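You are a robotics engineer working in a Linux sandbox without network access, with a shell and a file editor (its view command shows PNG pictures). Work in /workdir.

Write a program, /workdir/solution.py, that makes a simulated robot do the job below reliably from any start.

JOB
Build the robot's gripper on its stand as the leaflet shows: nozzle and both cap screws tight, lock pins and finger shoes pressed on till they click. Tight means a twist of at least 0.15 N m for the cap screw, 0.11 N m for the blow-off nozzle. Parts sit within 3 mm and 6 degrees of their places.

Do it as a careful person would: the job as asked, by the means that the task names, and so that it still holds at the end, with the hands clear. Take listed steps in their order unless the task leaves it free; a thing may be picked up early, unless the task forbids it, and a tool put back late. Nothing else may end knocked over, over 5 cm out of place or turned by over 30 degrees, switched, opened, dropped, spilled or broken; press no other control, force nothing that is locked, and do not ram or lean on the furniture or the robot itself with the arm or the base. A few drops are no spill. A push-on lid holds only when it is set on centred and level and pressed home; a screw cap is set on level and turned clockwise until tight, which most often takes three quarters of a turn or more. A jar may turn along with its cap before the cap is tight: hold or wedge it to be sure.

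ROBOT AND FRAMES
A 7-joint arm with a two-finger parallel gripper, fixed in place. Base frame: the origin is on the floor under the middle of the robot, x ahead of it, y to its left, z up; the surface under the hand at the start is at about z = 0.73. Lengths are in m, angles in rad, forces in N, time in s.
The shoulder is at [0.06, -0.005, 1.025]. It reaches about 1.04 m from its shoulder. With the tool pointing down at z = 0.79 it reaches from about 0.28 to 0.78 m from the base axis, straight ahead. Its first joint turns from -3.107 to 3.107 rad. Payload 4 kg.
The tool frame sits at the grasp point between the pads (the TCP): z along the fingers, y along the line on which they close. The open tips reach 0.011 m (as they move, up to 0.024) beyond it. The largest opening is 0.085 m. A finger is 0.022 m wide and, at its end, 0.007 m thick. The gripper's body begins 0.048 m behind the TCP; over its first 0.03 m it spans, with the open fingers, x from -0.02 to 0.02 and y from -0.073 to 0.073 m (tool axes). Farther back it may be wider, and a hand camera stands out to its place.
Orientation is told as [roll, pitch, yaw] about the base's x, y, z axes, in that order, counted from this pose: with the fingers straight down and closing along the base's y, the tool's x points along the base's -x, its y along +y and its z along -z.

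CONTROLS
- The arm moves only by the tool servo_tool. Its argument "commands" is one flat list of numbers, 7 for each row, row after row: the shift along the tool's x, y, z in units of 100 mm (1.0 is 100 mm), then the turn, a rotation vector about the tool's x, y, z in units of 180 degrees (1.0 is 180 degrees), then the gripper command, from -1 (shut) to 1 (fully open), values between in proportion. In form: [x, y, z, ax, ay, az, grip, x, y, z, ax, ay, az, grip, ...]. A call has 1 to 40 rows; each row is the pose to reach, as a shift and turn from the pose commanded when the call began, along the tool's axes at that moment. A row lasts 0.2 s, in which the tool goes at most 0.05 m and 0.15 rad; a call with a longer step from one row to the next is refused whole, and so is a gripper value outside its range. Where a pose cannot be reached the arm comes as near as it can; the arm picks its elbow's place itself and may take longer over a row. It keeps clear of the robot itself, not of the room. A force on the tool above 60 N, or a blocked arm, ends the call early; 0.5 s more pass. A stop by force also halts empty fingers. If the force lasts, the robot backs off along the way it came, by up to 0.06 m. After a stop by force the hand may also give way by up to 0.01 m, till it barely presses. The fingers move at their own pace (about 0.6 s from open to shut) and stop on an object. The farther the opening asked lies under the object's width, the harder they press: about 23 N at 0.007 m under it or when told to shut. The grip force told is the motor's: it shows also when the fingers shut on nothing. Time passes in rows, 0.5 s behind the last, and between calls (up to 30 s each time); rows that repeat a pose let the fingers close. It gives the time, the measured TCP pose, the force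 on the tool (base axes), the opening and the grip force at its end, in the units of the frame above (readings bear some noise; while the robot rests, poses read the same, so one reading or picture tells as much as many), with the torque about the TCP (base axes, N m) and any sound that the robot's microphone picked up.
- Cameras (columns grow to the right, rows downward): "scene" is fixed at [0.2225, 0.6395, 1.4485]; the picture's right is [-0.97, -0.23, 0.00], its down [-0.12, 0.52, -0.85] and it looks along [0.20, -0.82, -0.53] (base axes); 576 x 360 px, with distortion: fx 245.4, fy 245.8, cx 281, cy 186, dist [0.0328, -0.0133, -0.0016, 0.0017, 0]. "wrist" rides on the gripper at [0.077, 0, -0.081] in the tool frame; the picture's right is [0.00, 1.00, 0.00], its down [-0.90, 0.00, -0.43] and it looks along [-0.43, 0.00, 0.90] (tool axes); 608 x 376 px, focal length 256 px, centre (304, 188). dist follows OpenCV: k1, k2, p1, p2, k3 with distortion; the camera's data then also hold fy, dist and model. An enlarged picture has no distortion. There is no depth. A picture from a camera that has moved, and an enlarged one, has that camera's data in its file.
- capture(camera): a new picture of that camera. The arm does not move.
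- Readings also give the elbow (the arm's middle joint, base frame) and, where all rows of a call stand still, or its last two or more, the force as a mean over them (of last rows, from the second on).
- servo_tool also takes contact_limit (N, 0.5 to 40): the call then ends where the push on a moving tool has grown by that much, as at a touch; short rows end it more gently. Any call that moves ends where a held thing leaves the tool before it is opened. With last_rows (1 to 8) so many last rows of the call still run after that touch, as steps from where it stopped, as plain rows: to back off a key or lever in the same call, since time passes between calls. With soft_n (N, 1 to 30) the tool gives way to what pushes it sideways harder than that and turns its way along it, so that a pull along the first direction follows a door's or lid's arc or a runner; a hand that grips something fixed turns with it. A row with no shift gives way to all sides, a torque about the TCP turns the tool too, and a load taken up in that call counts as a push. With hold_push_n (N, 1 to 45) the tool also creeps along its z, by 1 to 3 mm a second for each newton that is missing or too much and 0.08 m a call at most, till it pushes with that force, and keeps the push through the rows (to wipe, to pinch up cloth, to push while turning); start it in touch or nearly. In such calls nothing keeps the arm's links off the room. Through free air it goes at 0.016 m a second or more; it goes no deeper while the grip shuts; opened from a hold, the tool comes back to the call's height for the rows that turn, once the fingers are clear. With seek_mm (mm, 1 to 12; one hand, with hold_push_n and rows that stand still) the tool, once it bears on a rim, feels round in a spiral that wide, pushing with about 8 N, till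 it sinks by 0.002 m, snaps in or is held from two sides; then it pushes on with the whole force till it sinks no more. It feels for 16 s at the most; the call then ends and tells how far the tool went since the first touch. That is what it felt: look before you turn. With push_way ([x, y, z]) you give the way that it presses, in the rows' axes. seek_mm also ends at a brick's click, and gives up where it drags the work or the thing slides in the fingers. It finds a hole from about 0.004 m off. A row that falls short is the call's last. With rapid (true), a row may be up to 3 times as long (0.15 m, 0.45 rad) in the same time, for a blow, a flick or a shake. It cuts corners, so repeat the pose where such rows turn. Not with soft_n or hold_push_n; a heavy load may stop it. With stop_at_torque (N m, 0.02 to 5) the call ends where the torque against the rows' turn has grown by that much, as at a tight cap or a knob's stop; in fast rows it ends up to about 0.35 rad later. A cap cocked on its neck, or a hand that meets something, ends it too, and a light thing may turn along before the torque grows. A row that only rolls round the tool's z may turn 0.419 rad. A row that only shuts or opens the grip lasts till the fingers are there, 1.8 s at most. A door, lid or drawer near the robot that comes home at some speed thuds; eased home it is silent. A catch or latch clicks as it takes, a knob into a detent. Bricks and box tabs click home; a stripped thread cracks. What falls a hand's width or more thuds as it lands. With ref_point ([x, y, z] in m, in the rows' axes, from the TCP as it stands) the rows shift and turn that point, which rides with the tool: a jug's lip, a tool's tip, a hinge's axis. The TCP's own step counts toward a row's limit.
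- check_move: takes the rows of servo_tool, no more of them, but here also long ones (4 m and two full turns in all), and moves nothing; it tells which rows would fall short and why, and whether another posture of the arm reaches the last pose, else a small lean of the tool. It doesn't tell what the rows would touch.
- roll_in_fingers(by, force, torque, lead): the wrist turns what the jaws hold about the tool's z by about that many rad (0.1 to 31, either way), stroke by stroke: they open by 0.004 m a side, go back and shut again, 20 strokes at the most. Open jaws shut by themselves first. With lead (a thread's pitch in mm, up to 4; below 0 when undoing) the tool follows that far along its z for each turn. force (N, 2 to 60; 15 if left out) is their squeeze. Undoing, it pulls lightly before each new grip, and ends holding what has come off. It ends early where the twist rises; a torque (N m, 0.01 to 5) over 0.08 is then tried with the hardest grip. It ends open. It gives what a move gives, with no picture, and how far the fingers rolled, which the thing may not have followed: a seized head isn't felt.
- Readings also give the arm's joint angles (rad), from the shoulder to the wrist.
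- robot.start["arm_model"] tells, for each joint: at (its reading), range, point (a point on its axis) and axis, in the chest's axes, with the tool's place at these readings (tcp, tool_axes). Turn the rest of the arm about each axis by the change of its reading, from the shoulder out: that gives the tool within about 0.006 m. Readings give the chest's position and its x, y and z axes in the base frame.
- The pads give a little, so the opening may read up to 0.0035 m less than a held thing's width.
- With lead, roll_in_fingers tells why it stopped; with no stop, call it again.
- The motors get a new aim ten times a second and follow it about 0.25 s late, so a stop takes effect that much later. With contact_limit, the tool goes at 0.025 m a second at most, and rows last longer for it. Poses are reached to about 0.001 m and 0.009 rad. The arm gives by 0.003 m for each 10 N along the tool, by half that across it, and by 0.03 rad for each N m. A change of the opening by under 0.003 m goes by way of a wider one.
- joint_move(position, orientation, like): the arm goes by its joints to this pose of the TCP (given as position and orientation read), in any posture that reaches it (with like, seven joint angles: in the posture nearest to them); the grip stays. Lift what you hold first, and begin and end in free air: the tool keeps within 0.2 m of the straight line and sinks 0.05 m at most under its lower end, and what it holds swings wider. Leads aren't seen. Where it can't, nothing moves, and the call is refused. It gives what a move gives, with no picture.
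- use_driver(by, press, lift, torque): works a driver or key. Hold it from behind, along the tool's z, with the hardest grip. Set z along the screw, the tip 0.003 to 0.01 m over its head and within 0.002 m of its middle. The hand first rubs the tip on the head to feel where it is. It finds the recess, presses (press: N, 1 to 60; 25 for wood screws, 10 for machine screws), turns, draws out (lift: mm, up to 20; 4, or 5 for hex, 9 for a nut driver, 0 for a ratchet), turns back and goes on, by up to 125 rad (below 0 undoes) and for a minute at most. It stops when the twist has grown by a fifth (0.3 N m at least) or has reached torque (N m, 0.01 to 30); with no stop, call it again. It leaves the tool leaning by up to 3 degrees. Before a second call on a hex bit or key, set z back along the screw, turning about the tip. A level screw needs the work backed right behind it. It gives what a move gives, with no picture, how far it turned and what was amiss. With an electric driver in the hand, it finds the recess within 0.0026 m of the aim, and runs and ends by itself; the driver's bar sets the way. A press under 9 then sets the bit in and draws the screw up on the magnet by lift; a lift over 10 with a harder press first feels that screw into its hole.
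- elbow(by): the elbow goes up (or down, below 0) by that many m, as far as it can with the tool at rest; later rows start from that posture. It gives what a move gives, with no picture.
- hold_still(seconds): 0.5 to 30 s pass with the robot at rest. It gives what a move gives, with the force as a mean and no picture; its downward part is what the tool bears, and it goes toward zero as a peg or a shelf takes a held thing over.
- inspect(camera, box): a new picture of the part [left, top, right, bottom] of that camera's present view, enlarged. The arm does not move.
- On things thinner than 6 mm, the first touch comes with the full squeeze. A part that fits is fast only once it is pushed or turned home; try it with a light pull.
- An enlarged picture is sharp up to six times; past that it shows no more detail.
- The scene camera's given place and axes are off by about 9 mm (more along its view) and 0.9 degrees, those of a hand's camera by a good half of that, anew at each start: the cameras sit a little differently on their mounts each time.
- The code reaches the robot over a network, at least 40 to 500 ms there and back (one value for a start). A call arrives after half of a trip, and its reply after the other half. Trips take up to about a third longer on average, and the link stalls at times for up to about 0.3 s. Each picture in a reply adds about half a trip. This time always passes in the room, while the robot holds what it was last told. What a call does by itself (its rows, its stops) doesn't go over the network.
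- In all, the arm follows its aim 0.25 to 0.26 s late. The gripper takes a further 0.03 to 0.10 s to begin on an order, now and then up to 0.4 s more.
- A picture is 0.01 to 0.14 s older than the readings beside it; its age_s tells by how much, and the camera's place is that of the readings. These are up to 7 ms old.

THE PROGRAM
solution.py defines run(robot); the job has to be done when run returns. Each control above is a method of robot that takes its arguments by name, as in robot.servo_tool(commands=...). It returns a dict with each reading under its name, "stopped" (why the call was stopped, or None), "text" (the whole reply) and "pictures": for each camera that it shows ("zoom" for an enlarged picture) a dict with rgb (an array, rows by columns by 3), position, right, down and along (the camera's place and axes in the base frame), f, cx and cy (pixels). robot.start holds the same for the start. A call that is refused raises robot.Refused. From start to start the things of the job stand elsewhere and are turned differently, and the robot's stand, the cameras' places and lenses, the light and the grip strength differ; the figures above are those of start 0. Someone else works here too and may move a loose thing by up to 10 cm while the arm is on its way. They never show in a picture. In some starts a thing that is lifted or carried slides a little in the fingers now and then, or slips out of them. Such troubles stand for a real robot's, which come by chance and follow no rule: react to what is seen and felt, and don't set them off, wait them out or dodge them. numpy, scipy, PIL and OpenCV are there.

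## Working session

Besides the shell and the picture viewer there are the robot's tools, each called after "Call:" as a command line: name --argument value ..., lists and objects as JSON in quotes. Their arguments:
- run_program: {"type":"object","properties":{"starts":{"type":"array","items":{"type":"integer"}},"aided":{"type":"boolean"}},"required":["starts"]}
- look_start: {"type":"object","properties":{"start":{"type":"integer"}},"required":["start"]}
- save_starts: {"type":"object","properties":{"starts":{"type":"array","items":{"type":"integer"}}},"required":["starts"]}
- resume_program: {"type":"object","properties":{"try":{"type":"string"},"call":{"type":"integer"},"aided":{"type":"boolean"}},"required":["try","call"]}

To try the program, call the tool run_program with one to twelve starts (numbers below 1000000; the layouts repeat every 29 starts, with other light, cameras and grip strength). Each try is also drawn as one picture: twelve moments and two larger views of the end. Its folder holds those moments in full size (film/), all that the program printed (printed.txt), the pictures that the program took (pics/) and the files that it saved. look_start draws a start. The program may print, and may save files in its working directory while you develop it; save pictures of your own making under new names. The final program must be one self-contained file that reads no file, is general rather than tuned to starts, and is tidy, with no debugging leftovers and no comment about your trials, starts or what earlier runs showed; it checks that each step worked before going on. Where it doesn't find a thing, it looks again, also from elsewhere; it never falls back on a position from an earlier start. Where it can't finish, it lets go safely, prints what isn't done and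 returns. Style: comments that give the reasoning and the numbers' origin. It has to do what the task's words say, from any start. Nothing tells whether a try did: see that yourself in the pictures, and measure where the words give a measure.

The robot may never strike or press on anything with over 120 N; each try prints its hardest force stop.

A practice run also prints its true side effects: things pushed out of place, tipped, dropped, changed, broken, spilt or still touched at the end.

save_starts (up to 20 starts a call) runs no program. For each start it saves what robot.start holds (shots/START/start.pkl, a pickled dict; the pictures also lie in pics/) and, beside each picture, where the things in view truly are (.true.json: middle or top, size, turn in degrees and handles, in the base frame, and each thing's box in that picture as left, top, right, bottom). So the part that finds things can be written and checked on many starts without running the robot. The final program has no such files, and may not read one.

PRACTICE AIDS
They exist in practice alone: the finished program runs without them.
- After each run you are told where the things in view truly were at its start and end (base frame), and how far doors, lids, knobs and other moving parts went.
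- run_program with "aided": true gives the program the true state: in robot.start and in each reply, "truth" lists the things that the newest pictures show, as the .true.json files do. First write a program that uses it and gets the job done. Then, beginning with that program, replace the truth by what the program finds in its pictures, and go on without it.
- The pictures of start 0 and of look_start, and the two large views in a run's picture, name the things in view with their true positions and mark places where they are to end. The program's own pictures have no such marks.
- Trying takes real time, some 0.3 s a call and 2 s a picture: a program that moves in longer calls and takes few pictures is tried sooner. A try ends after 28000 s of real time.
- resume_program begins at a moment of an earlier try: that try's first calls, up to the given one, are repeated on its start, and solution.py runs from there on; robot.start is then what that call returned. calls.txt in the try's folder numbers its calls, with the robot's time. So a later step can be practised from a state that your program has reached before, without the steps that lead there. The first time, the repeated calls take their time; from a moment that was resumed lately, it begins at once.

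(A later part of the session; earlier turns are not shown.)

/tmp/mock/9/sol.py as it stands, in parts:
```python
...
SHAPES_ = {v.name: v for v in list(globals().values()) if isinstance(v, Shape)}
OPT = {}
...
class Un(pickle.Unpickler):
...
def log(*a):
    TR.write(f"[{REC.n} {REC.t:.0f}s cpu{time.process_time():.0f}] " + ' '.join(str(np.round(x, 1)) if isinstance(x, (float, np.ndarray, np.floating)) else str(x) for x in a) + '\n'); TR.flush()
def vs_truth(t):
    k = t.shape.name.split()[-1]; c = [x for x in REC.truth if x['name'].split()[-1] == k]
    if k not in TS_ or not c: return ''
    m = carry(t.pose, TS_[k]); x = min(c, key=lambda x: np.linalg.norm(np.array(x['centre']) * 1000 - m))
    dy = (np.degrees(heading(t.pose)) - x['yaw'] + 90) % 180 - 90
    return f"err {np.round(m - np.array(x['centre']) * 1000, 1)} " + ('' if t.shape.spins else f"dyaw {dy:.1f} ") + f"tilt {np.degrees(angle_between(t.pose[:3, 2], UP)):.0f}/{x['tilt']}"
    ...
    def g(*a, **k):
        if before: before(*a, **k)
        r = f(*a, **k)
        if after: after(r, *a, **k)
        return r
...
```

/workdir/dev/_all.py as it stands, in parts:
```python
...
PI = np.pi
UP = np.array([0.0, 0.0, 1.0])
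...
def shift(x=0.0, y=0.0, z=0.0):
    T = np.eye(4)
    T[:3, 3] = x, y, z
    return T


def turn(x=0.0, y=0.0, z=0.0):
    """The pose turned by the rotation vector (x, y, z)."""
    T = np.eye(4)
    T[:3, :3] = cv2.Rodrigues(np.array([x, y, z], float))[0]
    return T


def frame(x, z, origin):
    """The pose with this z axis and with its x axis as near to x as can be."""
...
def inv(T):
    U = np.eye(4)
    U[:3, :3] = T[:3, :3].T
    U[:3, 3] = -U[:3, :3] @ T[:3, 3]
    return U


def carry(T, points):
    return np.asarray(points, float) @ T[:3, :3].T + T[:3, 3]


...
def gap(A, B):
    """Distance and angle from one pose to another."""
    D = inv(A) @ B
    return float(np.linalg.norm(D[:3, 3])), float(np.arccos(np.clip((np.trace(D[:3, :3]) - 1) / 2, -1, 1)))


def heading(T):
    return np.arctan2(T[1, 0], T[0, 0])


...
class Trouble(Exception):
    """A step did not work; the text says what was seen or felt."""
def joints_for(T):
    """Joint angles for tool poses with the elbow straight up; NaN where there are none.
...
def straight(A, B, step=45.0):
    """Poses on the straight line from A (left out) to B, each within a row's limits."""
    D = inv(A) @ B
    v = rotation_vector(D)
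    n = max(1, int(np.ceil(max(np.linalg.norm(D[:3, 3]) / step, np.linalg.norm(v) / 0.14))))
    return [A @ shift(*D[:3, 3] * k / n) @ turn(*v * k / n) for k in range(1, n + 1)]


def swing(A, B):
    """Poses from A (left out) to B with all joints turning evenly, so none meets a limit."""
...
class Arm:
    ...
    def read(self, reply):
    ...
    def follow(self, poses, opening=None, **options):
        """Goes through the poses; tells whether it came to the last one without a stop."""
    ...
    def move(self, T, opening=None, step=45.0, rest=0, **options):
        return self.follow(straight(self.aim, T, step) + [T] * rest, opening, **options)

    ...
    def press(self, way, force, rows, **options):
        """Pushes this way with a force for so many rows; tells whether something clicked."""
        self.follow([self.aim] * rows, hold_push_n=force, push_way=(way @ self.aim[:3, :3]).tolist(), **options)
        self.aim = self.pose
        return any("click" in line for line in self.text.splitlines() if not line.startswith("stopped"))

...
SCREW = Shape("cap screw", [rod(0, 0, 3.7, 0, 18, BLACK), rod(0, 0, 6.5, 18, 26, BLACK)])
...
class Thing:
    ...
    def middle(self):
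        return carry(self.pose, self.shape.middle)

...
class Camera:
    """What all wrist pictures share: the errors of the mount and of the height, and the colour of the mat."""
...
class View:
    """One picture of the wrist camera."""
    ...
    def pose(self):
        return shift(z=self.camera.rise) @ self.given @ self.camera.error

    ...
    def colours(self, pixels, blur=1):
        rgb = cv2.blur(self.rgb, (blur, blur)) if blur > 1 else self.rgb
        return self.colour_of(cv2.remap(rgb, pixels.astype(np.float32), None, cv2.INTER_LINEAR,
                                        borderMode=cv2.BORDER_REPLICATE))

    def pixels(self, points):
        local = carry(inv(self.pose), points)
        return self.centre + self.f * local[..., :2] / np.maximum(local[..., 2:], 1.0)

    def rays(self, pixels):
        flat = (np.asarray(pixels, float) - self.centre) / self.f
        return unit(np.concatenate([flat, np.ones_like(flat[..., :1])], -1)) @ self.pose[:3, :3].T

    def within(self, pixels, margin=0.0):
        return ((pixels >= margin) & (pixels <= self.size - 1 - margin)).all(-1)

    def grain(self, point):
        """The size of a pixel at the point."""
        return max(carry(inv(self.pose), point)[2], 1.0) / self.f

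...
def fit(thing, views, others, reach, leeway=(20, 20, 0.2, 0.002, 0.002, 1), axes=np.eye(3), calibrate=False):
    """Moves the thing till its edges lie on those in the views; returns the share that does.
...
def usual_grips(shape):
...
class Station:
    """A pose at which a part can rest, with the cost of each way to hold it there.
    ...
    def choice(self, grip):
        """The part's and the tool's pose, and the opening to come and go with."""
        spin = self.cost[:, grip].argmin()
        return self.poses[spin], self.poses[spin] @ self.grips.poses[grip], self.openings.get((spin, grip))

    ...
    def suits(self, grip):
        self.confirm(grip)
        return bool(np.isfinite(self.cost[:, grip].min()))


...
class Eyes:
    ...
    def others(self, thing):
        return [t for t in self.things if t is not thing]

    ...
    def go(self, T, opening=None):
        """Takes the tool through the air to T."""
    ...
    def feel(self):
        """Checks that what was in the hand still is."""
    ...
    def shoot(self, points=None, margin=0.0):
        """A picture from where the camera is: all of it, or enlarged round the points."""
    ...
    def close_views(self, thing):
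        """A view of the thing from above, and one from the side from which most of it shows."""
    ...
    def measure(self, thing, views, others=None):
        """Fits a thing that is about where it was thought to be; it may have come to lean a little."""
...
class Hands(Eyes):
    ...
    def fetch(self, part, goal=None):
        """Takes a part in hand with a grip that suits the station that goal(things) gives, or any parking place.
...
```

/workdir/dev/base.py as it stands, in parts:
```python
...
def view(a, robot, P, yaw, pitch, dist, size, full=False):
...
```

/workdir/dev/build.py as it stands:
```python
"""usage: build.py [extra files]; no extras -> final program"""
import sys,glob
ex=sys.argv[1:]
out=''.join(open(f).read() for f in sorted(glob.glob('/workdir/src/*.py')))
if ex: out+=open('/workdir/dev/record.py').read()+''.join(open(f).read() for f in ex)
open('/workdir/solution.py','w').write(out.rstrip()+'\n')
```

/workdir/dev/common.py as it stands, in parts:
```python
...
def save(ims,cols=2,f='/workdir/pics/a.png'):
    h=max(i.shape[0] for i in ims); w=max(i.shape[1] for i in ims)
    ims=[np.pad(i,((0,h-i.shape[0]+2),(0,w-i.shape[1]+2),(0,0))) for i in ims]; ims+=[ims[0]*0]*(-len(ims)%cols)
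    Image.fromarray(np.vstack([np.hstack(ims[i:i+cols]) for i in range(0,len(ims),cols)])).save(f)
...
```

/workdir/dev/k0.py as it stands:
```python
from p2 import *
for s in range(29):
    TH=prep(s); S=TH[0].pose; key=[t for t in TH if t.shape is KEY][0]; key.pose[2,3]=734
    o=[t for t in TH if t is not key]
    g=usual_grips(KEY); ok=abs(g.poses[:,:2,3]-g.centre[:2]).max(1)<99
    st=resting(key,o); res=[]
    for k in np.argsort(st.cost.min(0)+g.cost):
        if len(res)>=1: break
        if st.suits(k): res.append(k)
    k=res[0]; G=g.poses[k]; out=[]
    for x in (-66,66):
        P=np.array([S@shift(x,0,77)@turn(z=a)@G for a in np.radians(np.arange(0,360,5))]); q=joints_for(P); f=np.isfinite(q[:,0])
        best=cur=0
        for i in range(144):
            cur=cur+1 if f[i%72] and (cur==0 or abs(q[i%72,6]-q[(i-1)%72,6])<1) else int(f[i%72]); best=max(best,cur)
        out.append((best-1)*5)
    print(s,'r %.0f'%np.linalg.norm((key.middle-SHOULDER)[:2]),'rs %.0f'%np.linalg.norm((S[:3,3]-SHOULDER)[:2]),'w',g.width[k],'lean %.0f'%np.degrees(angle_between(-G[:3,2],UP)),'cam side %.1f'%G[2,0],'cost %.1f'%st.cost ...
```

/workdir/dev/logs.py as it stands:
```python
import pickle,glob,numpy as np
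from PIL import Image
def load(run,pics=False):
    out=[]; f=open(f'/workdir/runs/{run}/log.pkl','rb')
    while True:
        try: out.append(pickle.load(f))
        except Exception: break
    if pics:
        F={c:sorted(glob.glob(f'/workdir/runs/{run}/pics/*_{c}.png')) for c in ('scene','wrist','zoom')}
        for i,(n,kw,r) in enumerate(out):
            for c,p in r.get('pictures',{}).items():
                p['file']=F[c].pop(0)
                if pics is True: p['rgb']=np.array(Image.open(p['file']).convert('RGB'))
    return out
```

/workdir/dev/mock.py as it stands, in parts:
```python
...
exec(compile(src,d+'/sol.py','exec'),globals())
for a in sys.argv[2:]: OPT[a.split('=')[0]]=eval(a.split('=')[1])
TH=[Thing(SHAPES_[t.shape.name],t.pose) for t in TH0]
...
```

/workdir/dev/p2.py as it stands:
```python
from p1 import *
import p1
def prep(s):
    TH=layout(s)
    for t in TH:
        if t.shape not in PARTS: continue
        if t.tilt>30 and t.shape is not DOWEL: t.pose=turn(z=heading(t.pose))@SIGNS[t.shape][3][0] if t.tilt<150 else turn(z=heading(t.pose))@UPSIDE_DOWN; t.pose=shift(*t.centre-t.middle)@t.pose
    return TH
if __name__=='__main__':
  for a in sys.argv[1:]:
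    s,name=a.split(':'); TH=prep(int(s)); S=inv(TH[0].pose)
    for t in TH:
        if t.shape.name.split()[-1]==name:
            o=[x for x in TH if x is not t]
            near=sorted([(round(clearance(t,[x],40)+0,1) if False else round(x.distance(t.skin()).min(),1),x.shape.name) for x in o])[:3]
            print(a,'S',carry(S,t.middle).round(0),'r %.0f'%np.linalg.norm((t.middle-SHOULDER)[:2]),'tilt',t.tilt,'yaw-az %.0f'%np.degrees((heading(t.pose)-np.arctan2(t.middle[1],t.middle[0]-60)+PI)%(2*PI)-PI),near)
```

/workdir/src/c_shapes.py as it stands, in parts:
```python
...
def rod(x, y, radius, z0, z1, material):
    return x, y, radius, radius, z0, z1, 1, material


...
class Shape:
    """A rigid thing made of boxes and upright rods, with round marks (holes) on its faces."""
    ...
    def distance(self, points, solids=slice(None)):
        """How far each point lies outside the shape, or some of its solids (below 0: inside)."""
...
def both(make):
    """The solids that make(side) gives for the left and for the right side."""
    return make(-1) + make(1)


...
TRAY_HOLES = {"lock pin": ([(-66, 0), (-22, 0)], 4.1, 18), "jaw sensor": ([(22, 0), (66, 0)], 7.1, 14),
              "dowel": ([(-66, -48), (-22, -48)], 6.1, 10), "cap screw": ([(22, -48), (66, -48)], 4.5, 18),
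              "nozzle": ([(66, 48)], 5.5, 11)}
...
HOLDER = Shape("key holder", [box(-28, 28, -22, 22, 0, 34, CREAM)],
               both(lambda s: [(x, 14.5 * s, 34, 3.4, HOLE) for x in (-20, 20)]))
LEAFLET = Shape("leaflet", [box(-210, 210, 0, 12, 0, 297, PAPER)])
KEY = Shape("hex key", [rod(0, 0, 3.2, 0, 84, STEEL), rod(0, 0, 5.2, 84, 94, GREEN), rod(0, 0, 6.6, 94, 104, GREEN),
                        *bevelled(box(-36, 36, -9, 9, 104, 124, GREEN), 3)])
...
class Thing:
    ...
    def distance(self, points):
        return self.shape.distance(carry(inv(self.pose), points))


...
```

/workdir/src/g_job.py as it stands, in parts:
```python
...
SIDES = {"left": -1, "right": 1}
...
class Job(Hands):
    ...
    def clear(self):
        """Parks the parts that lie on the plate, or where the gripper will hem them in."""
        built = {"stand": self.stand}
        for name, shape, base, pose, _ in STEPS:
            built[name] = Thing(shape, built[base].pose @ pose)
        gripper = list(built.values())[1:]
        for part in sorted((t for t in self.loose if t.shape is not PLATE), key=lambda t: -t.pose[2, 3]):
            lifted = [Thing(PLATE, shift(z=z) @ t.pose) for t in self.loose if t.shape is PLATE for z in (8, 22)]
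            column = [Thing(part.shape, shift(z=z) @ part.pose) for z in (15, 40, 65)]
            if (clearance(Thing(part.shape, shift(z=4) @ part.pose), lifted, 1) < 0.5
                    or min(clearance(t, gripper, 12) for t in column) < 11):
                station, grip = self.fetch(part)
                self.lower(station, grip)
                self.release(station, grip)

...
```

```bash
cd /workdir; sed -i 's/key=\[t for t in TH if t.shape is KEY\]\[0\]; key.pose\[2,3\]=734/key=Thing(KEY,S@shift(230.2,132.8,4)); TH=[t for t in TH if t.shape is not KEY]/' dev/k0.py; cd dev; OMP_NUM_THREADS=1 python3 k0.py
```

```text
0 r 728 rs 556 w 72 lean 15 cam side 0.3 cost 0.1 arcs [305, 305]
1 r 713 rs 558 w 72 lean 8 cam side 0.1 cost 0.0 arcs [305, 305]
2 r 702 rs 564 w 72 lean 8 cam side 0.1 cost 0.0 arcs [305, 305]
3 r 745 rs 558 w 72 lean 15 cam side 0.3 cost 0.1 arcs [300, 305]
4 r 702 rs 564 w 72 lean 8 cam side 0.1 cost 0.0 arcs [305, 305]
5 r 745 rs 558 w 72 lean 15 cam side 0.3 cost 0.1 arcs [300, 305]
6 r 713 rs 558 w 72 lean 8 cam side 0.1 cost 0.0 arcs [305, 305]
7 r 713 rs 558 w 72 lean 8 cam side 0.1 cost 0.0 arcs [305, 305]
8 r 761 rs 607 w 72 lean 15 cam side 0.3 cost 0.1 arcs [310, 305]
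9 r 766 rs 566 w 72 lean 22 cam side 0.4 cost 0.2 arcs [300, 300]
10 r 745 rs 558 w 72 lean 15 cam side 0.3 cost 0.1 arcs [300, 305]
11 r 761 rs 607 w 72 lean 15 cam side 0.3 cost 0.1 arcs [310, 305]
12 r 745 rs 558 w 72 lean 15 cam side 0.3 cost 0.1 arcs [300, 305]
13 r 742 rs 574 w 72 lean 15 cam side 0.3 cost 0.1 arcs [305, 305]
14 r 766 rs 566 w 72 lean 22 cam side 0.4 cost 0.2 arcs [300, 300]
15 r 728 rs 556 w 72 lean 15 cam side 0.3 cost 0.1 arcs [305, 305]
16 r 811 rs 615 w 72 lean 30 cam side 0.5 cost 0.3 arcs [235, 220]
17 r 713 rs 558 w 72 lean 8 cam side 0.1 cost 0.0 arcs [305, 305]
18 r 728 rs 556 w 72 lean 15 cam side 0.3 cost 0.1 arcs [305, 305]
19 r 713 rs 558 w 72 lean 8 cam side 0.1 cost 0.0 arcs [305, 305]
20 r 758 rs 575 w 72 lean 15 cam side 0.3 cost 0.1 arcs [305, 305]
21 r 766 rs 566 w 72 lean 22 cam side 0.4 cost 0.2 arcs [300, 300]
22 r 713 rs 558 w 72 lean 8 cam side 0.1 cost 0.0 arcs [305, 305]
23 r 713 rs 558 w 72 lean 8 cam side 0.1 cost 0.0 arcs [305, 305]
24 r 823 rs 656 w 72 lean 30 cam side 0.5 cost 0.3 arcs [200, 200]
25 r 713 rs 558 w 72 lean 8 cam side 0.1 cost 0.0 arcs [305, 305]
26 r 728 rs 556 w 72 lean 15 cam side 0.3 cost 0.1 arcs [305, 305]
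27 r 728 rs 556 w 72 lean 15 cam side 0.3 cost 0.1 arcs [305, 305]
28 r 839 rs 658 w 72 lean 30 cam side 0.5 cost 0.3 arcs [200, 190]
```

```bash
cd /workdir; cat > dev/k1.py <<'E'
from common import *
def socket_heading(top,view):
    a=np.linspace(0,2*PI,72,endpoint=False)
    ring=top+np.arange(2.7,4.1,0.15)[:,None,None]*np.c_[np.cos(a),np.sin(a),0*a]
    light=view.colours(view.pixels(ring))[...,2].mean(0)
    h=-(light*np.exp(6j*a)).mean()
    return np.degrees(np.angle(h)/6),abs(h)
ims=[]
for run in ('018_start1','018_start3','019_start1','019_start3','020_start0','020_start10','020_start21','020_start3','020_start6'):
    L=load(run,'names'); cam=None; last=None
    for i,(n,k,r) in enumerate(L):
        if 'position' in r: last=r
        for c,p in r.get('pictures',{}).items():
            if c=='scene': continue
            if cam is None and i>0: p['rgb']=np.array(Image.open(p['file']).convert('RGB')); cam=Camera(p['rgb'])
            if c!='zoom' or p['f']<1300 or p['along'][2]>-0.97 or last['gripper_width']<0.08: continue
            for t in r.get('truth',[]):
                if t['name']=='cap screw' and t['tilt']<5 and t['centre'][2]>0.78:
                    p['rgb']=np.array(Image.open(p['file']).convert('RGB')); v=View(p,cam,85)
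                    th=Thing(SCREW,shift(*np.array(t['centre'])*1000-(0,0,13)))
                    if not v.within(v.pixels(th.middle),60): continue
                    # centre by the dark head
                    uv=v.pixels(th.middle+13*UP); g=cv2.GaussianBlur(p['rgb'].mean(2).astype(np.float32),(0,0),1)
                    R=6.5/v.grain(th.middle+13*UP); ker=np.zeros((int(2*R)+21,)*2,np.float32); cc=ker.shape[0]//2; cv2.circle(ker,(cc,cc),int(R)+8,1,-1); cv2.circle(ker,(cc,cc),int(R),-0.5,-1)
                    sc=cv2.filter2D(g,-1,ker); yy,xx=np.mgrid[:g.shape[0],:g.shape[1]]; sc[np.hypot(xx-uv[0],yy-uv[1])>60]=-1e9; y,x=np.unravel_index(sc.argmax(),sc.shape)
                    ray=v.rays(np.array([x,y],float)); top=v.pose[:3,3]+ray*((th.middle[2]+13-v.pose[2,3])/ray[2])
                    out=[socket_heading(top+d,v) for d in np.array([(0,0,0),(.4,0,0),(0,.4,0),(-.4,-.4,0)])]
                    print(run,i,'yaw',t['yaw'],'z',t['centre'][2],[f"{(h-t['yaw']+15)%60-15:.0f}/{s:.2f}" for h,s in out])
                    if len(ims)<16: ims.append(cv2.resize(np.clip(p['rgb'][y-70:y+70,x-70:x+70]*2.5,0,255).astype(np.uint8),(200,200)))
save(ims,8,'/tmp/u2.png')
E
cd dev; OMP_NUM_THREADS=1 python3 k1.py
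```

```text
019_start3 201 yaw 158.0 z 0.794 ['1/0.05', '2/0.04', '3/0.03', '-2/0.02']
019_start3 231 yaw 65.0 z 0.794 ['-0/0.05', '-1/0.03', '-1/0.02', '-0/0.04']
019_start3 257 yaw 65.0 z 0.794 ['-0/0.05', '-2/0.03', '-1/0.02', '-1/0.03']
020_start0 233 yaw 126.0 z 0.794 ['-0/0.03', '2/0.03', '1/0.03', '-3/0.03']
020_start0 285 yaw -165.0 z 0.794 ['-1/0.04', '-1/0.04', '-0/0.04', '-3/0.03']
020_start21 289 yaw -128.0 z 0.794 ['26/0.03', '22/0.04', '31/0.04', '30/0.00']
020_start21 299 yaw -128.0 z 0.794 ['25/0.03', '21/0.04', '31/0.05', '38/0.00']
020_start21 320 yaw -128.0 z 0.794 ['32/0.04', '31/0.05', '40/0.04', '29/0.01']
020_start21 344 yaw -10.0 z 0.794 ['13/0.01', '9/0.02', '23/0.03', '36/0.02']
020_start3 197 yaw 171.0 z 0.794 ['1/0.04', '1/0.03', '2/0.02', '-1/0.03']
020_start3 228 yaw 121.0 z 0.794 ['1/0.05', '0/0.04', '1/0.03', '2/0.03']
020_start3 414 yaw 150.0 z 0.787 ['1/0.04', '1/0.03', '3/0.02', '-0/0.02']
020_start3 420 yaw 86.0 z 0.787 ['1/0.04', '0/0.03', '0/0.01', '2/0.02']
020_start3 445 yaw 87.0 z 0.787 ['-1/0.06', '-2/0.05', '0/0.04', '-3/0.02']
020_start3 459 yaw 87.0 z 0.787 ['-2/0.06', '-3/0.03', '-2/0.03', '-5/0.03']
020_start3 535 yaw 150.0 z 0.787 ['0/0.06', '-0/0.04', '2/0.03', '0/0.03']
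020_start3 562 yaw 89.0 z 0.787 ['1/0.06', '2/0.05', '1/0.04', '-5/0.02']
020_start3 588 yaw 152.0 z 0.787 ['-1/0.05', '-4/0.02', '-2/0.02', '-1/0.03']
020_start3 616 yaw 89.0 z 0.787 ['-0/0.06', '1/0.04', '0/0.04', '-4/0.03']
020_start6 249 yaw 47.0 z 0.794 ['1/0.04', '-0/0.04', '1/0.04', '-0/0.02']
020_start6 278 yaw 122.0 z 0.794 ['0/0.06', '-1/0.05', '-1/0.06', '-0/0.04']
```

View /tmp/u2.png

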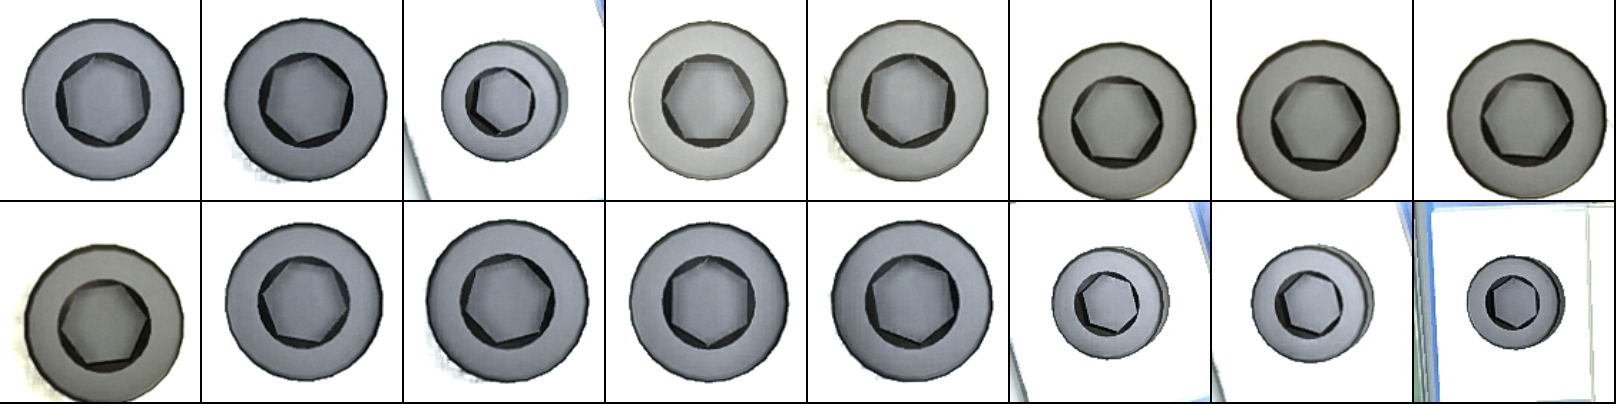

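```bash
cd /workdir; cat > dev/t_k2.py <<'E'

TIP = Shape("tip", [rod(0, 0, 3.2, 0, 16, STEEL)])
SHAPES_['tip'] = TIP
STEPS = [s for s in STEPS if 'dowel' not in s[0]]
OPT.update(last=6)
Job.clear = lambda s: None
def socket_heading(screw, view):
    a = np.linspace(0, 2 * PI, 72, endpoint=False)
    ring = carry(screw.pose, (0, 0, 26)) + np.arange(2.7, 4.1, 0.15)[:, None, None] * np.c_[np.cos(a), np.sin(a), 0 * a]
    return np.angle(-(view.colours(view.pixels(ring))[..., 2] * np.exp(6j * a)).sum()) / 6
def true_yaw(screw):
    c = [x for x in REC.truth if x['name'] == 'cap screw']
    if not c: return np.nan, np.nan
    x = min(c, key=lambda x: np.linalg.norm(np.array(x['centre']) * 1000 - screw.middle)); return x['yaw'], x['centre'][2] * 1000
def sight_tip(self):
    arm, held, tray = self.arm, self.held, self.tray
    spots = carry(tray.pose, np.mgrid[-70:71:10, 20:51:10, 28:29].reshape(3, -1).T)
    room = np.min([t.distance(spots) for t in self.others(tray)], axis=0)
    station = Station(KEY, shift(*spots[(np.minimum(room, 40) - np.linalg.norm(spots - tray.middle, axis=1) / 100).argmax()]), 0, self.things, spins=12, grips=held.grips)
    if not station.suits(0): raise Trouble('no sight')
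    pose, tool, _ = station.choice(0)
    self.go(shift(z=12) @ tool)
    arm.move(shift(z=-8) @ tool, step=1, contact_limit=2)
    z0 = (arm.pose @ held.pose - pose)[2, 3]; F0 = arm.force
    arm.press(-UP, 2, 4)
    z1 = (arm.pose @ held.pose - pose)[2, 3]
    log(' touch', z0, F0, z1, arm.force)
    for h in (10, 25):
        arm.move(shift(z=h) @ tool, rest=2)
        view = self.shoot(carry(arm.pose @ held.pose, TIP.corners), 8)
        hand = view.hand.pose
        tip = Thing(TIP, shift(z=-z1) @ hand @ held.pose); t0 = tip.pose
        a = fit(tip, [view], self.things + [Thing(Shape('h', KEY.solids[1:]), hand @ held.pose)], 5, (5, 5, 0.01, 0.002, 0.002, 0.002))
        log(' sight', h, f'a{a:.2f}', (inv(t0) @ tip.pose)[:3, 3].round(2).tolist(), 'hand-arm', (hand - arm.pose)[:3, 3].round(2).tolist(), vs_truth(Thing(KEY, arm.pose @ held.pose)))
    handle = carry(held.pose, (0, 0, 114)); foot = (inv(hand) @ tip.pose)[:3, 3]
    held.pose = frame(held.pose[:3, 0], handle - foot, foot)
def tighten_screws(self):
    arm = self.arm
    screws = [self.parts[f"{side} screw"] for side in SIDES]
    for s in screws:
        views = self.close_views(s); self.measure(s, views); s.hex = socket_heading(s, views[0])
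        log(' hex', np.degrees(s.hex), true_yaw(s), (np.degrees(s.hex) - true_yaw(s)[0] + 30) % 60 - 30)
    g = usual_grips(KEY)
    self.fetch(self.key, lambda things: Station(KEY, frame((1, 0, 0), UP, carry(screws[0].pose, (0, 0, 26))), 0, things, spins=12))
    sight_tip(self)
    for n, screw in enumerate(screws):
        top = shift(*carry(screw.pose, (0, 0, 26))[:2], self.parts['body'].pose[2, 3] + 23)
        def tool(psi, h, d=(0, 0)): return top @ shift(*d, h) @ turn(z=psi) @ inv(self.held.pose)
        def tip(): return (arm.pose @ self.held.pose - top)[:3, 3]
        def arc(psi):
            q = joints_for(np.array([tool(psi - k * PI / 12 + 0.1, 4) for k in range(22)]))[:, 6]
            ok = np.r_[np.isfinite(q[0]), abs(np.diff(q)) < 1, False]
            return (ok.argmin() - 2) // 4
        def aim(psi, h, d=(0, 0)):
            e = np.zeros(2)
            for _ in range(3):
                arm.follow(swing(arm.aim, tool(psi, h, d + e)) + [tool(psi, h, d + e)] * 2 if gap(arm.aim, tool(psi, h))[1] > 0.5 else straight(arm.aim, tool(psi, h, d + e)) + [tool(psi, h, d + e)] * 2)
                off = tip()[:2] - d
                if abs(off).max() < 0.6: break
                e = e - off
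            return d + e
        def enter(psi, h, d=(0, 0), tag=''):
            c = aim(psi, h + 2, d); t0 = tip()
            arm.move(tool(psi, h - 7, c), step=1, contact_limit=4)
            self.feel()
            log(' enter', tag, 'from', t0[:2].round(2).tolist(), 'to', (tip() - (0, 0, h)).round(2).tolist(), 'F', arm.force, 'dyaw', np.degrees((heading(arm.pose @ self.held.pose) - psi + PI) % (2 * PI) - PI))
            return h - tip()[2], c
        def out(h): arm.move(shift(z=h + 2 - tip()[2]) @ arm.aim, step=3)
        def peek():
            self.shoot(top[None, :3, 3], 12); return true_yaw(screw)
        psi = max((screw.hex + k * PI / 3 for k in range(6)), key=arc); sixths = arc(psi)
        log(' arc', np.degrees(psi), sixths)
        self.go(tool(psi, 20))
        y0 = peek()[0]
        if n == 0:
            for d, dy in [((0, 0), 0)] + [(d, 0) for d in ((1, 0), (-1, 0), (0, 1), (0, -1), (2, 0), (-2, 0), (0, 2), (0, -2))] + [((0, 0), y) for y in (-6, 6, -12, 12, -20, 30)]:
                now = np.radians((peek()[0] - y0 + 30) % 60 - 30)
                depth, c = enter(psi + now + np.radians(dy), 0, np.array(d), f'{d} {dy} screw{np.degrees(now):.0f}')
                if depth < 3 and (d in ((2, 0), (0, -2)) or dy in (12, 30)):
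                    arm.press(-UP, 8, 2, seek_mm=3); log('  seek ->', tip())
                out(0)
            now = np.radians((peek()[0] - y0 + 30) % 60 - 30)
        else: now = 0
        h, total, tight = 0.0, 0.0, False
        for stroke in range(12):
            for attempt in range(4):
                depth, c = enter(psi + now, h, tag=f'stroke {stroke}')
                if depth < 3:
                    arm.press(-UP, 8, 2, seek_mm=2); depth = h - tip()[2]; log('  seek ->', tip() - (0, 0, h))
                if depth > 3: break
                out(h); now = np.radians((peek()[0] - np.degrees(psi) + 30) % 60 - 30)
            else: raise Trouble('no entry')
            span = sixths * PI / 3 + 0.07 + now; z = tip()[2] + 0.5
            fast = total + span < 30
            for part in ([1.0] if fast else [1.0]):
                a = np.arange(0, span, 0.14 if fast else 0.04)[1:].tolist() + [span]
                poses = [tool(psi + now - x, z - x * 1.25 / (2 * PI)) for x in a]
                for first in range(0, len(poses), 40):
                    ok = arm.follow(poses[first:first + 40], stop_at_torque=0.2)
                    log(' turned', ok, 'to', np.degrees((psi + now - heading(arm.pose @ self.held.pose)) % (2 * PI)), 'tip', tip(), 'F', arm.force, 'T', REC.last['wrist_torque'], 'q', arm.joints.round(2).tolist())
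                    if not ok: break
            self.feel()
            total += (psi + now - heading(arm.pose @ self.held.pose)) % (2 * PI)
            if not ok:
                for k in range(6):
                    a0 = heading(arm.aim @ self.held.pose)
                    arm.follow([tool(a0 - 0.02, tip()[2])] * 4)
                    log('  more', np.degrees(heading(arm.pose @ self.held.pose)), 'T', REC.last['wrist_torque'], 'F', arm.force)
                    if abs(REC.last['wrist_torque'][2]) > 0.35: break
                tight = True
            a0 = heading(arm.aim @ self.held.pose)
            arm.follow([tool(a0 + 0.07, z - span * 0.2)] * 2)
            h = -total * 1.25 / (2 * PI); out(h + 1); now = 0
            log(' stroke', stroke, 'total', total, 'truth', peek(), 'key yaw', np.degrees(heading(arm.pose @ self.held.pose)), vs_truth(Thing(KEY, arm.pose @ self.held.pose)))
            if tight or total > 45: break
        arm.move(shift(z=25) @ arm.aim, step=8)
        screw.pose[2, 3] = self.parts["body"].pose[2, 3] - 10
    sight_tip(self)
Job.tighten_screws = tighten_screws
_w = Job.work
Job.work = lambda s: [x for x in _w(s) if 'clear' not in x[0]]
E
sed -i 's/^src=\(.*\)$/src=\1+"".join(open("\/workdir\/dev\/"+a).read() for a in sys.argv[2:] if "=" not in a)/; s/^for a in sys.argv\[2:\]: OPT/for a in (a for a in sys.argv[2:] if "=" in a): OPT/' dev/mock.py
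sed -i 's/for name, shape, base, pose, _ in STEPS/&/' src/g_job.py
python3 - <<'E'
import re
p='/workdir/src/c_shapes.py'; s=open(p).read()
s=s.replace('"cap screw": ([(22, -48), (66, -48)], 4.5, 18)','"cap screw": ([(22, -48), (66, -48)], 4.5, 11)')
s=s.replace('''               both(lambda s: [(x, 14.5 * s, 34, 3.4, HOLE) for x in (-20, 20)]))''','''               [(0, 0, 34, 4.6, HOLE)] + both(lambda s: [(x, 14.5 * s, 34, 3.4, HOLE) for x in (-20, 20)]))''')
open(p,'w').write(s)
E
cd dev; time OMP_NUM_THREADS=1 python3 mock.py 3 t_k2.py; grep -v "discover\|^  *File" /tmp/mock/3/trace.txt | cut -c1-200 | sed -n '/tighten/,$p' | head -40; tail -5 /tmp/mock/3/trace.txt | cut -c1-200
```

```text
alg/_linalg.py", line 1862, in svd
    u, s, vh = gufunc(a, signature=signature)
               ~~~~~~^^^^^^^^^^^^^^^^^^^^^^^^
    raise LinAlgError("SVD did not converge")
numpy.linalg.LinAlgError: SVD did not converge

174 calls, cpu 79
[145 219s cpu67] == 5 tightening the screws
[149 224s cpu71]  measure cap screw [-66.  -0.  64.] b0.98 
[149 224s cpu71]  hex -20.6 (nan, nan) nan
[153 229s cpu74]  measure cap screw [66.  0. 64.] b0.98 
[153 229s cpu74]  hex 1.1 (nan, nan) nan
[157 235s cpu76]  measure hex key [230. 132.  66.] b0.97 
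[157 235s cpu76]  measure hex key [234. 129.  87.] b0.28 
[157 235s cpu76]  plan 15/15 w72 o84/84 c0.1/0.1 at[ -0. -12.]
[164 245s cpu76]  pick True width 71.0
[167 256s cpu76]  press 2 False z 20.0 F [0 0 0]
[167 256s cpu76]  touch -8.0 [0 0 0] -8.0 [0 0 0]
[169 257s cpu77]  sight 10 a0.69 [0.03, -1.89, -0.0] hand-arm [0.0, 0.0, 0.0] 
[171 259s cpu77]  sight 25 a0.74 [0.03, -1.93, -0.0] hand-arm [0.0, 0.0, 0.0] 
[171 259s cpu77]  arc 219.4 4
[174 264s cpu79] Traceback (most recent call last):
    job.build()
    ~~~~~~~~~^^
    action()
    ~~~~~~^^
    log('==', k, what); action()
                        ~~~~~~^^
    depth, c = enter(psi + now + np.radians(dy), 0, np.array(d), f'{d} {dy} screw{np.degrees(now):.0f}')
               ~~~~~^^^^^^^^^^^^^^^^^^^^^^^^^^^^^^^^^^^^^^^^^^^^^^^^^^^^^^^^^^^^^^^^^^^^^^^^^^^^^^^^^^^^
    c = aim(psi, h + 2, d); t0 = tip()
    arm.follow(swing(arm.aim, tool(psi, h, d + e)) + [tool(psi, h, d + e)] * 2 if gap(arm.aim, tool(psi, h))[1] > 0.5 else straight(arm.aim, tool(psi, h, d + e)) + [tool(psi, h, d + e)] * 2)
                                                                                                                           ~~~~~~~~^^^^^^^^^^^^^^^^^^^^^^^^^^^^^^
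    v = rotation_vector(D)
    return Rotation.from_matrix(T[:3, :3]).as_rotvec()
           ~~~~~~~~~~~~~~~~~~~~^^^^^^^^^^^
    u, s, vh = gufunc(a, signature=signature)
               ~~~~~~^^^^^^^^^^^^^^^^^^^^^^^^
    raise LinAlgError("SVD did not converge")
numpy.linalg.LinAlgError: SVD did not converge

[174 264s cpu79] end
    raise LinAlgError("SVD did not converge")
numpy.linalg.LinAlgError: SVD did not converge

[174 264s cpu79] end
numpy/linalg/_linalg.py:2431: RuntimeWarning: invalid value encountered in det
  r = _umath_linalg.det(a, signature=signature)

real	1m18.764s
user	1m15.708s
sys	0m3.200s
```

```bash
cd /workdir; python3 - <<'E'
p='dev/t_k2.py'; s=open(p).read()
s=s.replace("if not c: return np.nan, np.nan","if not c: return 0.0, 0.0")
s=s.replace("""                arm.follow(swing(arm.aim, tool(psi, h, d + e)) + [tool(psi, h, d + e)] * 2 if gap(arm.aim, tool(psi, h))[1] > 0.5 else straight(arm.aim, tool(psi, h, d + e)) + [tool(psi, h, d + e)] * 2)
""","""                back = (psi - heading(arm.aim @ self.held.pose) + 0.9) % (2 * PI) - 0.9
                poses = [tool(psi - x, h + 1, d + e) for x in np.arange(back - 0.1, 0, -0.14)] if back > 0.9 else []
                arm.follow(poses + straight((poses or [arm.aim])[-1], tool(psi, h, d + e)) + [tool(psi, h, d + e)] * 2)
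""")
s=s.replace("            span = sixths * PI / 3 + 0.07 + now; z","            span = sixths * PI / 3 + 0.07 + now; z")
open(p,'w').write(s)
E
cd dev; time OMP_NUM_THREADS=1 python3 mock.py 3 t_k2.py; grep -v "discover\|^  *File" /tmp/mock/3/trace.txt | cut -c1-200 | sed -n '/stroke 0/,$p' | head -12; tail -12 /tmp/mock/3/trace.txt | cut -c1-200
```

```text
Trouble with putting the key back: the key is not seen in its holder.
Trouble with putting the key back: the cap screw is not seen at its place.
Trouble with putting the key back: the cap screw is not seen at its place.
514 calls, cpu 146
[240 352s cpu85]  enter stroke 0 from [-0.0, 0.0] to [-0.0, 0.0, -7.0] F [0 0 0] dyaw -0.0
[241 359s cpu85]  turned True to 244.0 tip [-0.  -0.  -7.3] F [0 0 0] T [0, 0, 0] q [0, 0, 0, 0, 0, 0, 0]
[244 361s cpu86]  stroke 0 total 4.3 truth (0.0, 0.0) key yaw -39.4 
[246 371s cpu86]  enter stroke 1 from [-0.0, -0.0] to [-0.0, -0.0, -7.0] F [0 0 0] dyaw -0.0
[247 378s cpu86]  turned True to 244.0 tip [-0.  -0.  -8.2] F [0 0 0] T [0, 0, 0] q [0, 0, 0, 0, 0, 0, 0]
[250 380s cpu87]  stroke 1 total 8.5 truth (0.0, 0.0) key yaw -39.4 
[252 390s cpu87]  enter stroke 2 from [-0.0, 0.0] to [-0.0, -0.0, -7.0] F [0 0 0] dyaw -0.0
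[253 397s cpu87]  turned True to 244.0 tip [-0. -0. -9.] F [0 0 0] T [0, 0, 0] q [0, 0, 0, 0, 0, 0, 0]
[256 399s cpu88]  stroke 2 total 12.8 truth (0.0, 0.0) key yaw -39.4 
[258 409s cpu88]  enter stroke 3 from [-0.0, 0.0] to [-0.0, -0.0, -7.0] F [0 0 0] dyaw -0.0
[259 416s cpu88]  turned True to 244.0 tip [-0.  -0.  -9.9] F [0 0 0] T [0, 0, 0] q [0, 0, 0, 0, 0, 0, 0]
[262 418s cpu88]  stroke 3 total 17.0 truth (0.0, 0.0) key yaw -39.4 
[483 1034s cpu133]  measure hex key [230. 133.  66.] b0.97 
[483 1034s cpu133]  measure hex key [231. 132.  88.] b0.28 
[483 1034s cpu133]  plan 15/15 w72 o84/84 c0.1/0.1 at[ -0. -12.]
[490 1045s cpu133]  pick True width 71.0
[492 1046s cpu134]  hold [0. 0. 0.] 0.0deg 
[495 1055s cpu134]  lowered [-0. -0. -3.] F [0 0 0]
[501 1061s cpu135]  measure hex key [230. 133.  66.] b0.97 
[501 1061s cpu135]  measure hex key [230. 133.  83.] b0.37 
[505 1067s cpu139]  measure gripper body [ -0. -11.  80.] b0.93 
[509 1072s cpu143]  measure cap screw [-66.  -0.  64.] b0.98 
[513 1077s cpu146]  measure cap screw [66. -0. 64.] b0.98 
[514 1078s cpu146] end
real	2m28.780s
user	2m20.531s
sys	0m5.952s
```

```bash
cd /workdir; python3 dev/build.py dev/t_job.py dev/t_k2.py
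```

```text
(no output)
```

Call:
run_program --starts '[1,3,9,16]' --aided true

```text
start 1: the program ran to its end; ended at 2436 s after 729 calls; force stops 0; side effects: none; picture: runs/022_start1/film.png
truly, at the start (base frame, m): adapter plate middle [0.587, -0.189, 0.737], turned -10.0 degrees; gripper body middle [0.602, -0.341, 0.756], turned 72.0 degrees; steel dowel middle [0.515, 0.04, 0.743], turned -145.0 degrees; jaw sensor middle [0.71, 0.198, 0.751], turned 93.0 degrees; gripper finger middle [0.728, -0.275, 0.758], turned 112.0 degrees; steel dowel middle [0.705, 0.159, 0.743], turned 94.0 degrees; jaw sensor middle [0.479, 0.168, 0.751], turned -80.0 degrees; gripper finger middle [0.775, -0.087, 0.758], turned 30.0 degrees; cap screw middle [0.611, -0.032, 0.753], turned 158.0 degrees; lock pin middle [0.78, 0.055, 0.747], turned -43.0 degrees; finger shoe middle [0.634, 0.265, 0.767], turned -95.0 degrees; cap screw middle [0.542, -0.076, 0.743], turned -40.0 degrees; lock pin middle [0.738, 0.288, 0.747], turned 2.0 degrees; finger shoe middle [0.567, 0.227, 0.767], turned 97.0 degrees; blow-off nozzle middle [0.653, 0.219, 0.788], turned -90.0 degrees; t-handle hex key middle [0.748, -0.185, 0.796], turned -90.0 degrees
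truly, at the end (base frame, m): adapter plate middle [0.615, 0.029, 0.777], turned -90.0 degrees; gripper body middle [0.604, 0.045, 0.81], turned -90.0 degrees; steel dowel middle [0.515, 0.04, 0.743], turned -145.0 degrees; jaw sensor middle [0.71, 0.198, 0.751], turned 93.0 degrees; gripper finger middle [0.728, -0.275, 0.758], turned 112.0 degrees; steel dowel middle [0.705, 0.159, 0.743], turned 94.0 degrees; jaw sensor middle [0.479, 0.168, 0.751], turned -80.0 degrees; gripper finger middle [0.775, -0.087, 0.758], turned 30.0 degrees; lock pin middle [0.78, 0.055, 0.747], turned -43.0 degrees; finger shoe middle [0.634, 0.265, 0.767], turned -95.0 degrees; lock pin middle [0.738, 0.288, 0.747], turned 2.0 degrees; finger shoe middle [0.567, 0.227, 0.767], turned 97.0 degrees; blow-off nozzle middle [0.653, 0.219, 0.788], turned -90.0 degrees; t-handle hex key middle [0.748, -0.185, 0.796], turned -90.0 degrees; leaflet middle [0.931, -0.045, 0.863], turned -89.0 degrees
Trouble with mounting the right screw: the cap screw could not be taken up.
Trouble with mounting the right screw: the cap screw could not be taken up.
Trouble with mounting the right screw: the cap screw could not be taken up.
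Trouble with mounting the right screw: the cap screw could not be taken up.
Not done: mounting the right screw, tightening the screws, putting the key back.
729 calls, cpu 1094

start 3: the program ran to its end; ended at 1836 s after 812 calls; force stops 0; side effects: none; picture: runs/022_start3/film.png
truly, at the start (base frame, m): adapter plate middle [0.431, -0.28, 0.737], turned 12.0 degrees; gripper body middle [0.76, -0.141, 0.756], turned 103.0 degrees; steel dowel middle [0.495, 0.099, 0.743], turned 43.0 degrees; jaw sensor middle [0.714, 0.236, 0.751], turned 47.0 degrees; gripper finger middle [0.583, -0.423, 0.758], turned -61.0 degrees; steel dowel middle [0.502, 0.165, 0.743], turned 178.0 degrees; jaw sensor middle [0.468, -0.023, 0.751], turned 44.0 degrees; gripper finger middle [0.514, -0.519, 0.758], turned 83.0 degrees; cap screw middle [0.446, -0.089, 0.743], turned 144.0 degrees; lock pin middle [0.75, 0.099, 0.747], turned -113.0 degrees; finger shoe middle [0.601, 0.149, 0.767], turned 163.0 degrees; cap screw middle [0.527, -0.201, 0.743], turned 65.0 degrees; lock pin middle [0.702, 0.076, 0.747], turned -108.0 degrees; finger shoe middle [0.555, 0.198, 0.767], turned -5.0 degrees; blow-off nozzle middle [0.653, 0.119, 0.788], turned -90.0 degrees; t-handle hex key middle [0.748, -0.285, 0.796], turned -90.0 degrees
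truly, at the end (base frame, m): adapter plate middle [0.615, -0.071, 0.777], turned -90.0 degrees; gripper body middle [0.604, -0.055, 0.81], turned -90.0 degrees; steel dowel middle [0.495, 0.099, 0.743], turned 43.0 degrees; jaw sensor middle [0.714, 0.236, 0.751], turned 47.0 degrees; gripper finger middle [0.583, -0.423, 0.758], turned -61.0 degrees; steel dowel middle [0.502, 0.165, 0.743], turned 178.0 degrees; jaw sensor middle [0.468, -0.023, 0.751], turned 44.0 degrees; gripper finger middle [0.514, -0.519, 0.758], turned 83.0 degrees; lock pin middle [0.75, 0.099, 0.747], turned -113.0 degrees; finger shoe middle [0.601, 0.149, 0.767], turned 163.0 degrees; cap screw middle [0.615, 0.011, 0.794], turned 163.0 degrees; lock pin middle [0.702, 0.076, 0.747], turned -108.0 degrees; finger shoe middle [0.555, 0.198, 0.767], turned -5.0 degrees; blow-off nozzle middle [0.653, 0.119, 0.788], turned -90.0 degrees
Trouble with mounting the left screw: the cap screw is not seen at its place.
Trouble with mounting the left screw: the cap screw is not seen at its place.
Trouble with mounting the right screw: the cap screw is not seen at its place.
Trouble with putting the key back: the key is not seen in its holder.
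Trouble with putting the key back: the hex key is not to be seen.
Trouble with putting the key back: the hex key is not to be seen.
Trouble with putting the key back: the hex key is not to be seen.
Not done: putting the key back.
812 calls, cpu 98

start 9: the program ran to its end; ended at 510 s after 228 calls; force stops 0; side effects: none; picture: runs/022_start9/film.png
truly, at the start (base frame, m): adapter plate middle [0.448, -0.072, 0.737], turned 127.0 degrees; gripper body middle [0.756, -0.069, 0.756], turned 74.0 degrees; steel dowel middle [0.674, 0.269, 0.743], turned 84.0 degrees; jaw sensor middle [0.5, -0.109, 0.765], turned -66.0 degrees; gripper finger middle [0.386, -0.323, 0.758], turned 69.0 degrees; steel dowel middle [0.468, -0.094, 0.757], turned 82.0 degrees; jaw sensor middle [0.536, -0.065, 0.751], turned 6.0 degrees; gripper finger middle [0.626, -0.461, 0.758], turned 163.0 degrees; cap screw middle [0.644, 0.027, 0.743], turned 37.0 degrees; lock pin middle [0.71, 0.163, 0.738], turned -90.0 degrees; finger shoe middle [0.564, 0.073, 0.767], turned -60.0 degrees; cap screw middle [0.606, 0.003, 0.743], turned -120.0 degrees; lock pin middle [0.644, 0.255, 0.747], turned -87.0 degrees; finger shoe middle [0.619, 0.085, 0.767], turned 171.0 degrees; blow-off nozzle middle [0.653, 0.069, 0.788], turned -90.0 degrees
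truly, at the end (base frame, m): adapter plate middle [0.615, -0.122, 0.777], turned -90.0 degrees; gripper body middle [0.385, -0.485, 0.756], turned -45.0 degrees; jaw sensor middle [0.567, 0.008, 0.738], turned 131.0 degrees; gripper finger middle [0.386, -0.323, 0.758], turned 69.0 degrees; steel dowel middle [0.613, -0.09, 0.797], turned -113.0 degrees; jaw sensor middle [0.536, -0.065, 0.751], turned 6.0 degrees; cap screw middle [0.644, 0.027, 0.743], turned 37.0 degrees; finger shoe middle [0.564, 0.073, 0.767], turned -60.0 degrees; cap screw middle [0.606, 0.003, 0.743], turned -120.0 degrees; lock pin middle [0.644, 0.255, 0.747], turned -87.0 degrees; finger shoe middle [0.619, 0.085, 0.767], turned 171.0 degrees; blow-off nozzle middle [0.653, 0.069, 0.788], turned -90.0 degrees
Trouble with mounting the body: the gripper body stays 26 mm above its place.
Trouble with mounting the body: the gripper body stays 26 mm above its place.
Trouble with mounting the body: the gripper body stays 26 mm above its place.
Trouble with mounting the body: the gripper body stays 25 mm above its place.
Not done: mounting the body, mounting the left screw, mounting the right screw, tightening the screws, putting the key back.
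228 calls, cpu 53

start 16: the program ran to its end; ended at 1934 s after 840 calls; force stops 0; side effects: none; picture: runs/022_start16/film.png
truly, at the start (base frame, m): adapter plate middle [0.648, -0.42, 0.737], turned -120.0 degrees; gripper body middle [0.51, -0.355, 0.756], turned -91.0 degrees; steel dowel middle [0.798, 0.144, 0.743], turned 54.0 degrees; jaw sensor middle [0.625, -0.003, 0.751], turned 49.0 degrees; gripper finger middle [0.721, -0.28, 0.758], turned 29.0 degrees; jaw sensor middle [0.538, -0.2, 0.751], turned 47.0 degrees; gripper finger middle [0.815, -0.424, 0.758], turned 163.0 degrees; cap screw middle [0.559, 0.112, 0.743], turned -28.0 degrees; lock pin middle [0.75, -0.099, 0.747], turned 118.0 degrees; finger shoe middle [0.688, 0.195, 0.767], turned 107.0 degrees; cap screw middle [0.6, -0.191, 0.743], turned 25.0 degrees; lock pin middle [0.672, -0.192, 0.758], turned 133.0 degrees; finger shoe middle [0.672, 0.125, 0.767], turned -137.0 degrees; blow-off nozzle middle [0.703, 0.069, 0.788], turned -90.0 degrees; t-handle hex key middle [0.798, -0.335, 0.796], turned -90.0 degrees
truly, at the end (base frame, m): adapter plate middle [0.665, -0.121, 0.78], turned -90.0 degrees; gripper body middle [0.655, -0.104, 0.813], turned -90.0 degrees; steel dowel middle [0.798, 0.144, 0.743], turned 54.0 degrees; jaw sensor middle [0.625, -0.003, 0.751], turned 49.0 degrees; gripper finger middle [0.721, -0.28, 0.758], turned 29.0 degrees; steel dowel middle [0.739, 0.15, 0.743], turned -85.0 degrees; jaw sensor middle [0.538, -0.2, 0.751], turned 47.0 degrees; gripper finger middle [0.815, -0.424, 0.758], turned 163.0 degrees; cap screw middle [0.665, -0.038, 0.787], turned -151.0 degrees; lock pin middle [0.75, -0.099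, 0.747], turned 118.0 degrees; finger shoe middle [0.688, 0.195, 0.767], turned 107.0 degrees; finger shoe middle [0.672, 0.125, 0.767], turned -137.0 degrees; blow-off nozzle middle [0.703, 0.069, 0.788], turned -90.0 degrees; t-handle hex key middle [0.607, 0.07, 0.809], turned 0.0 degrees; leaflet middle [0.956, -0.171, 0.863], turned -87.0 degrees
Trouble with tightening the screws: row 1 steps farther than a row can; nothing moved.
Trouble with tightening the screws: row 1 steps farther than a row can; nothing moved.
Trouble with tightening the screws: no entry.
Trouble with tightening the screws: no entry.
Not done: tightening the screws, putting the key back.
840 calls, cpu 84
```

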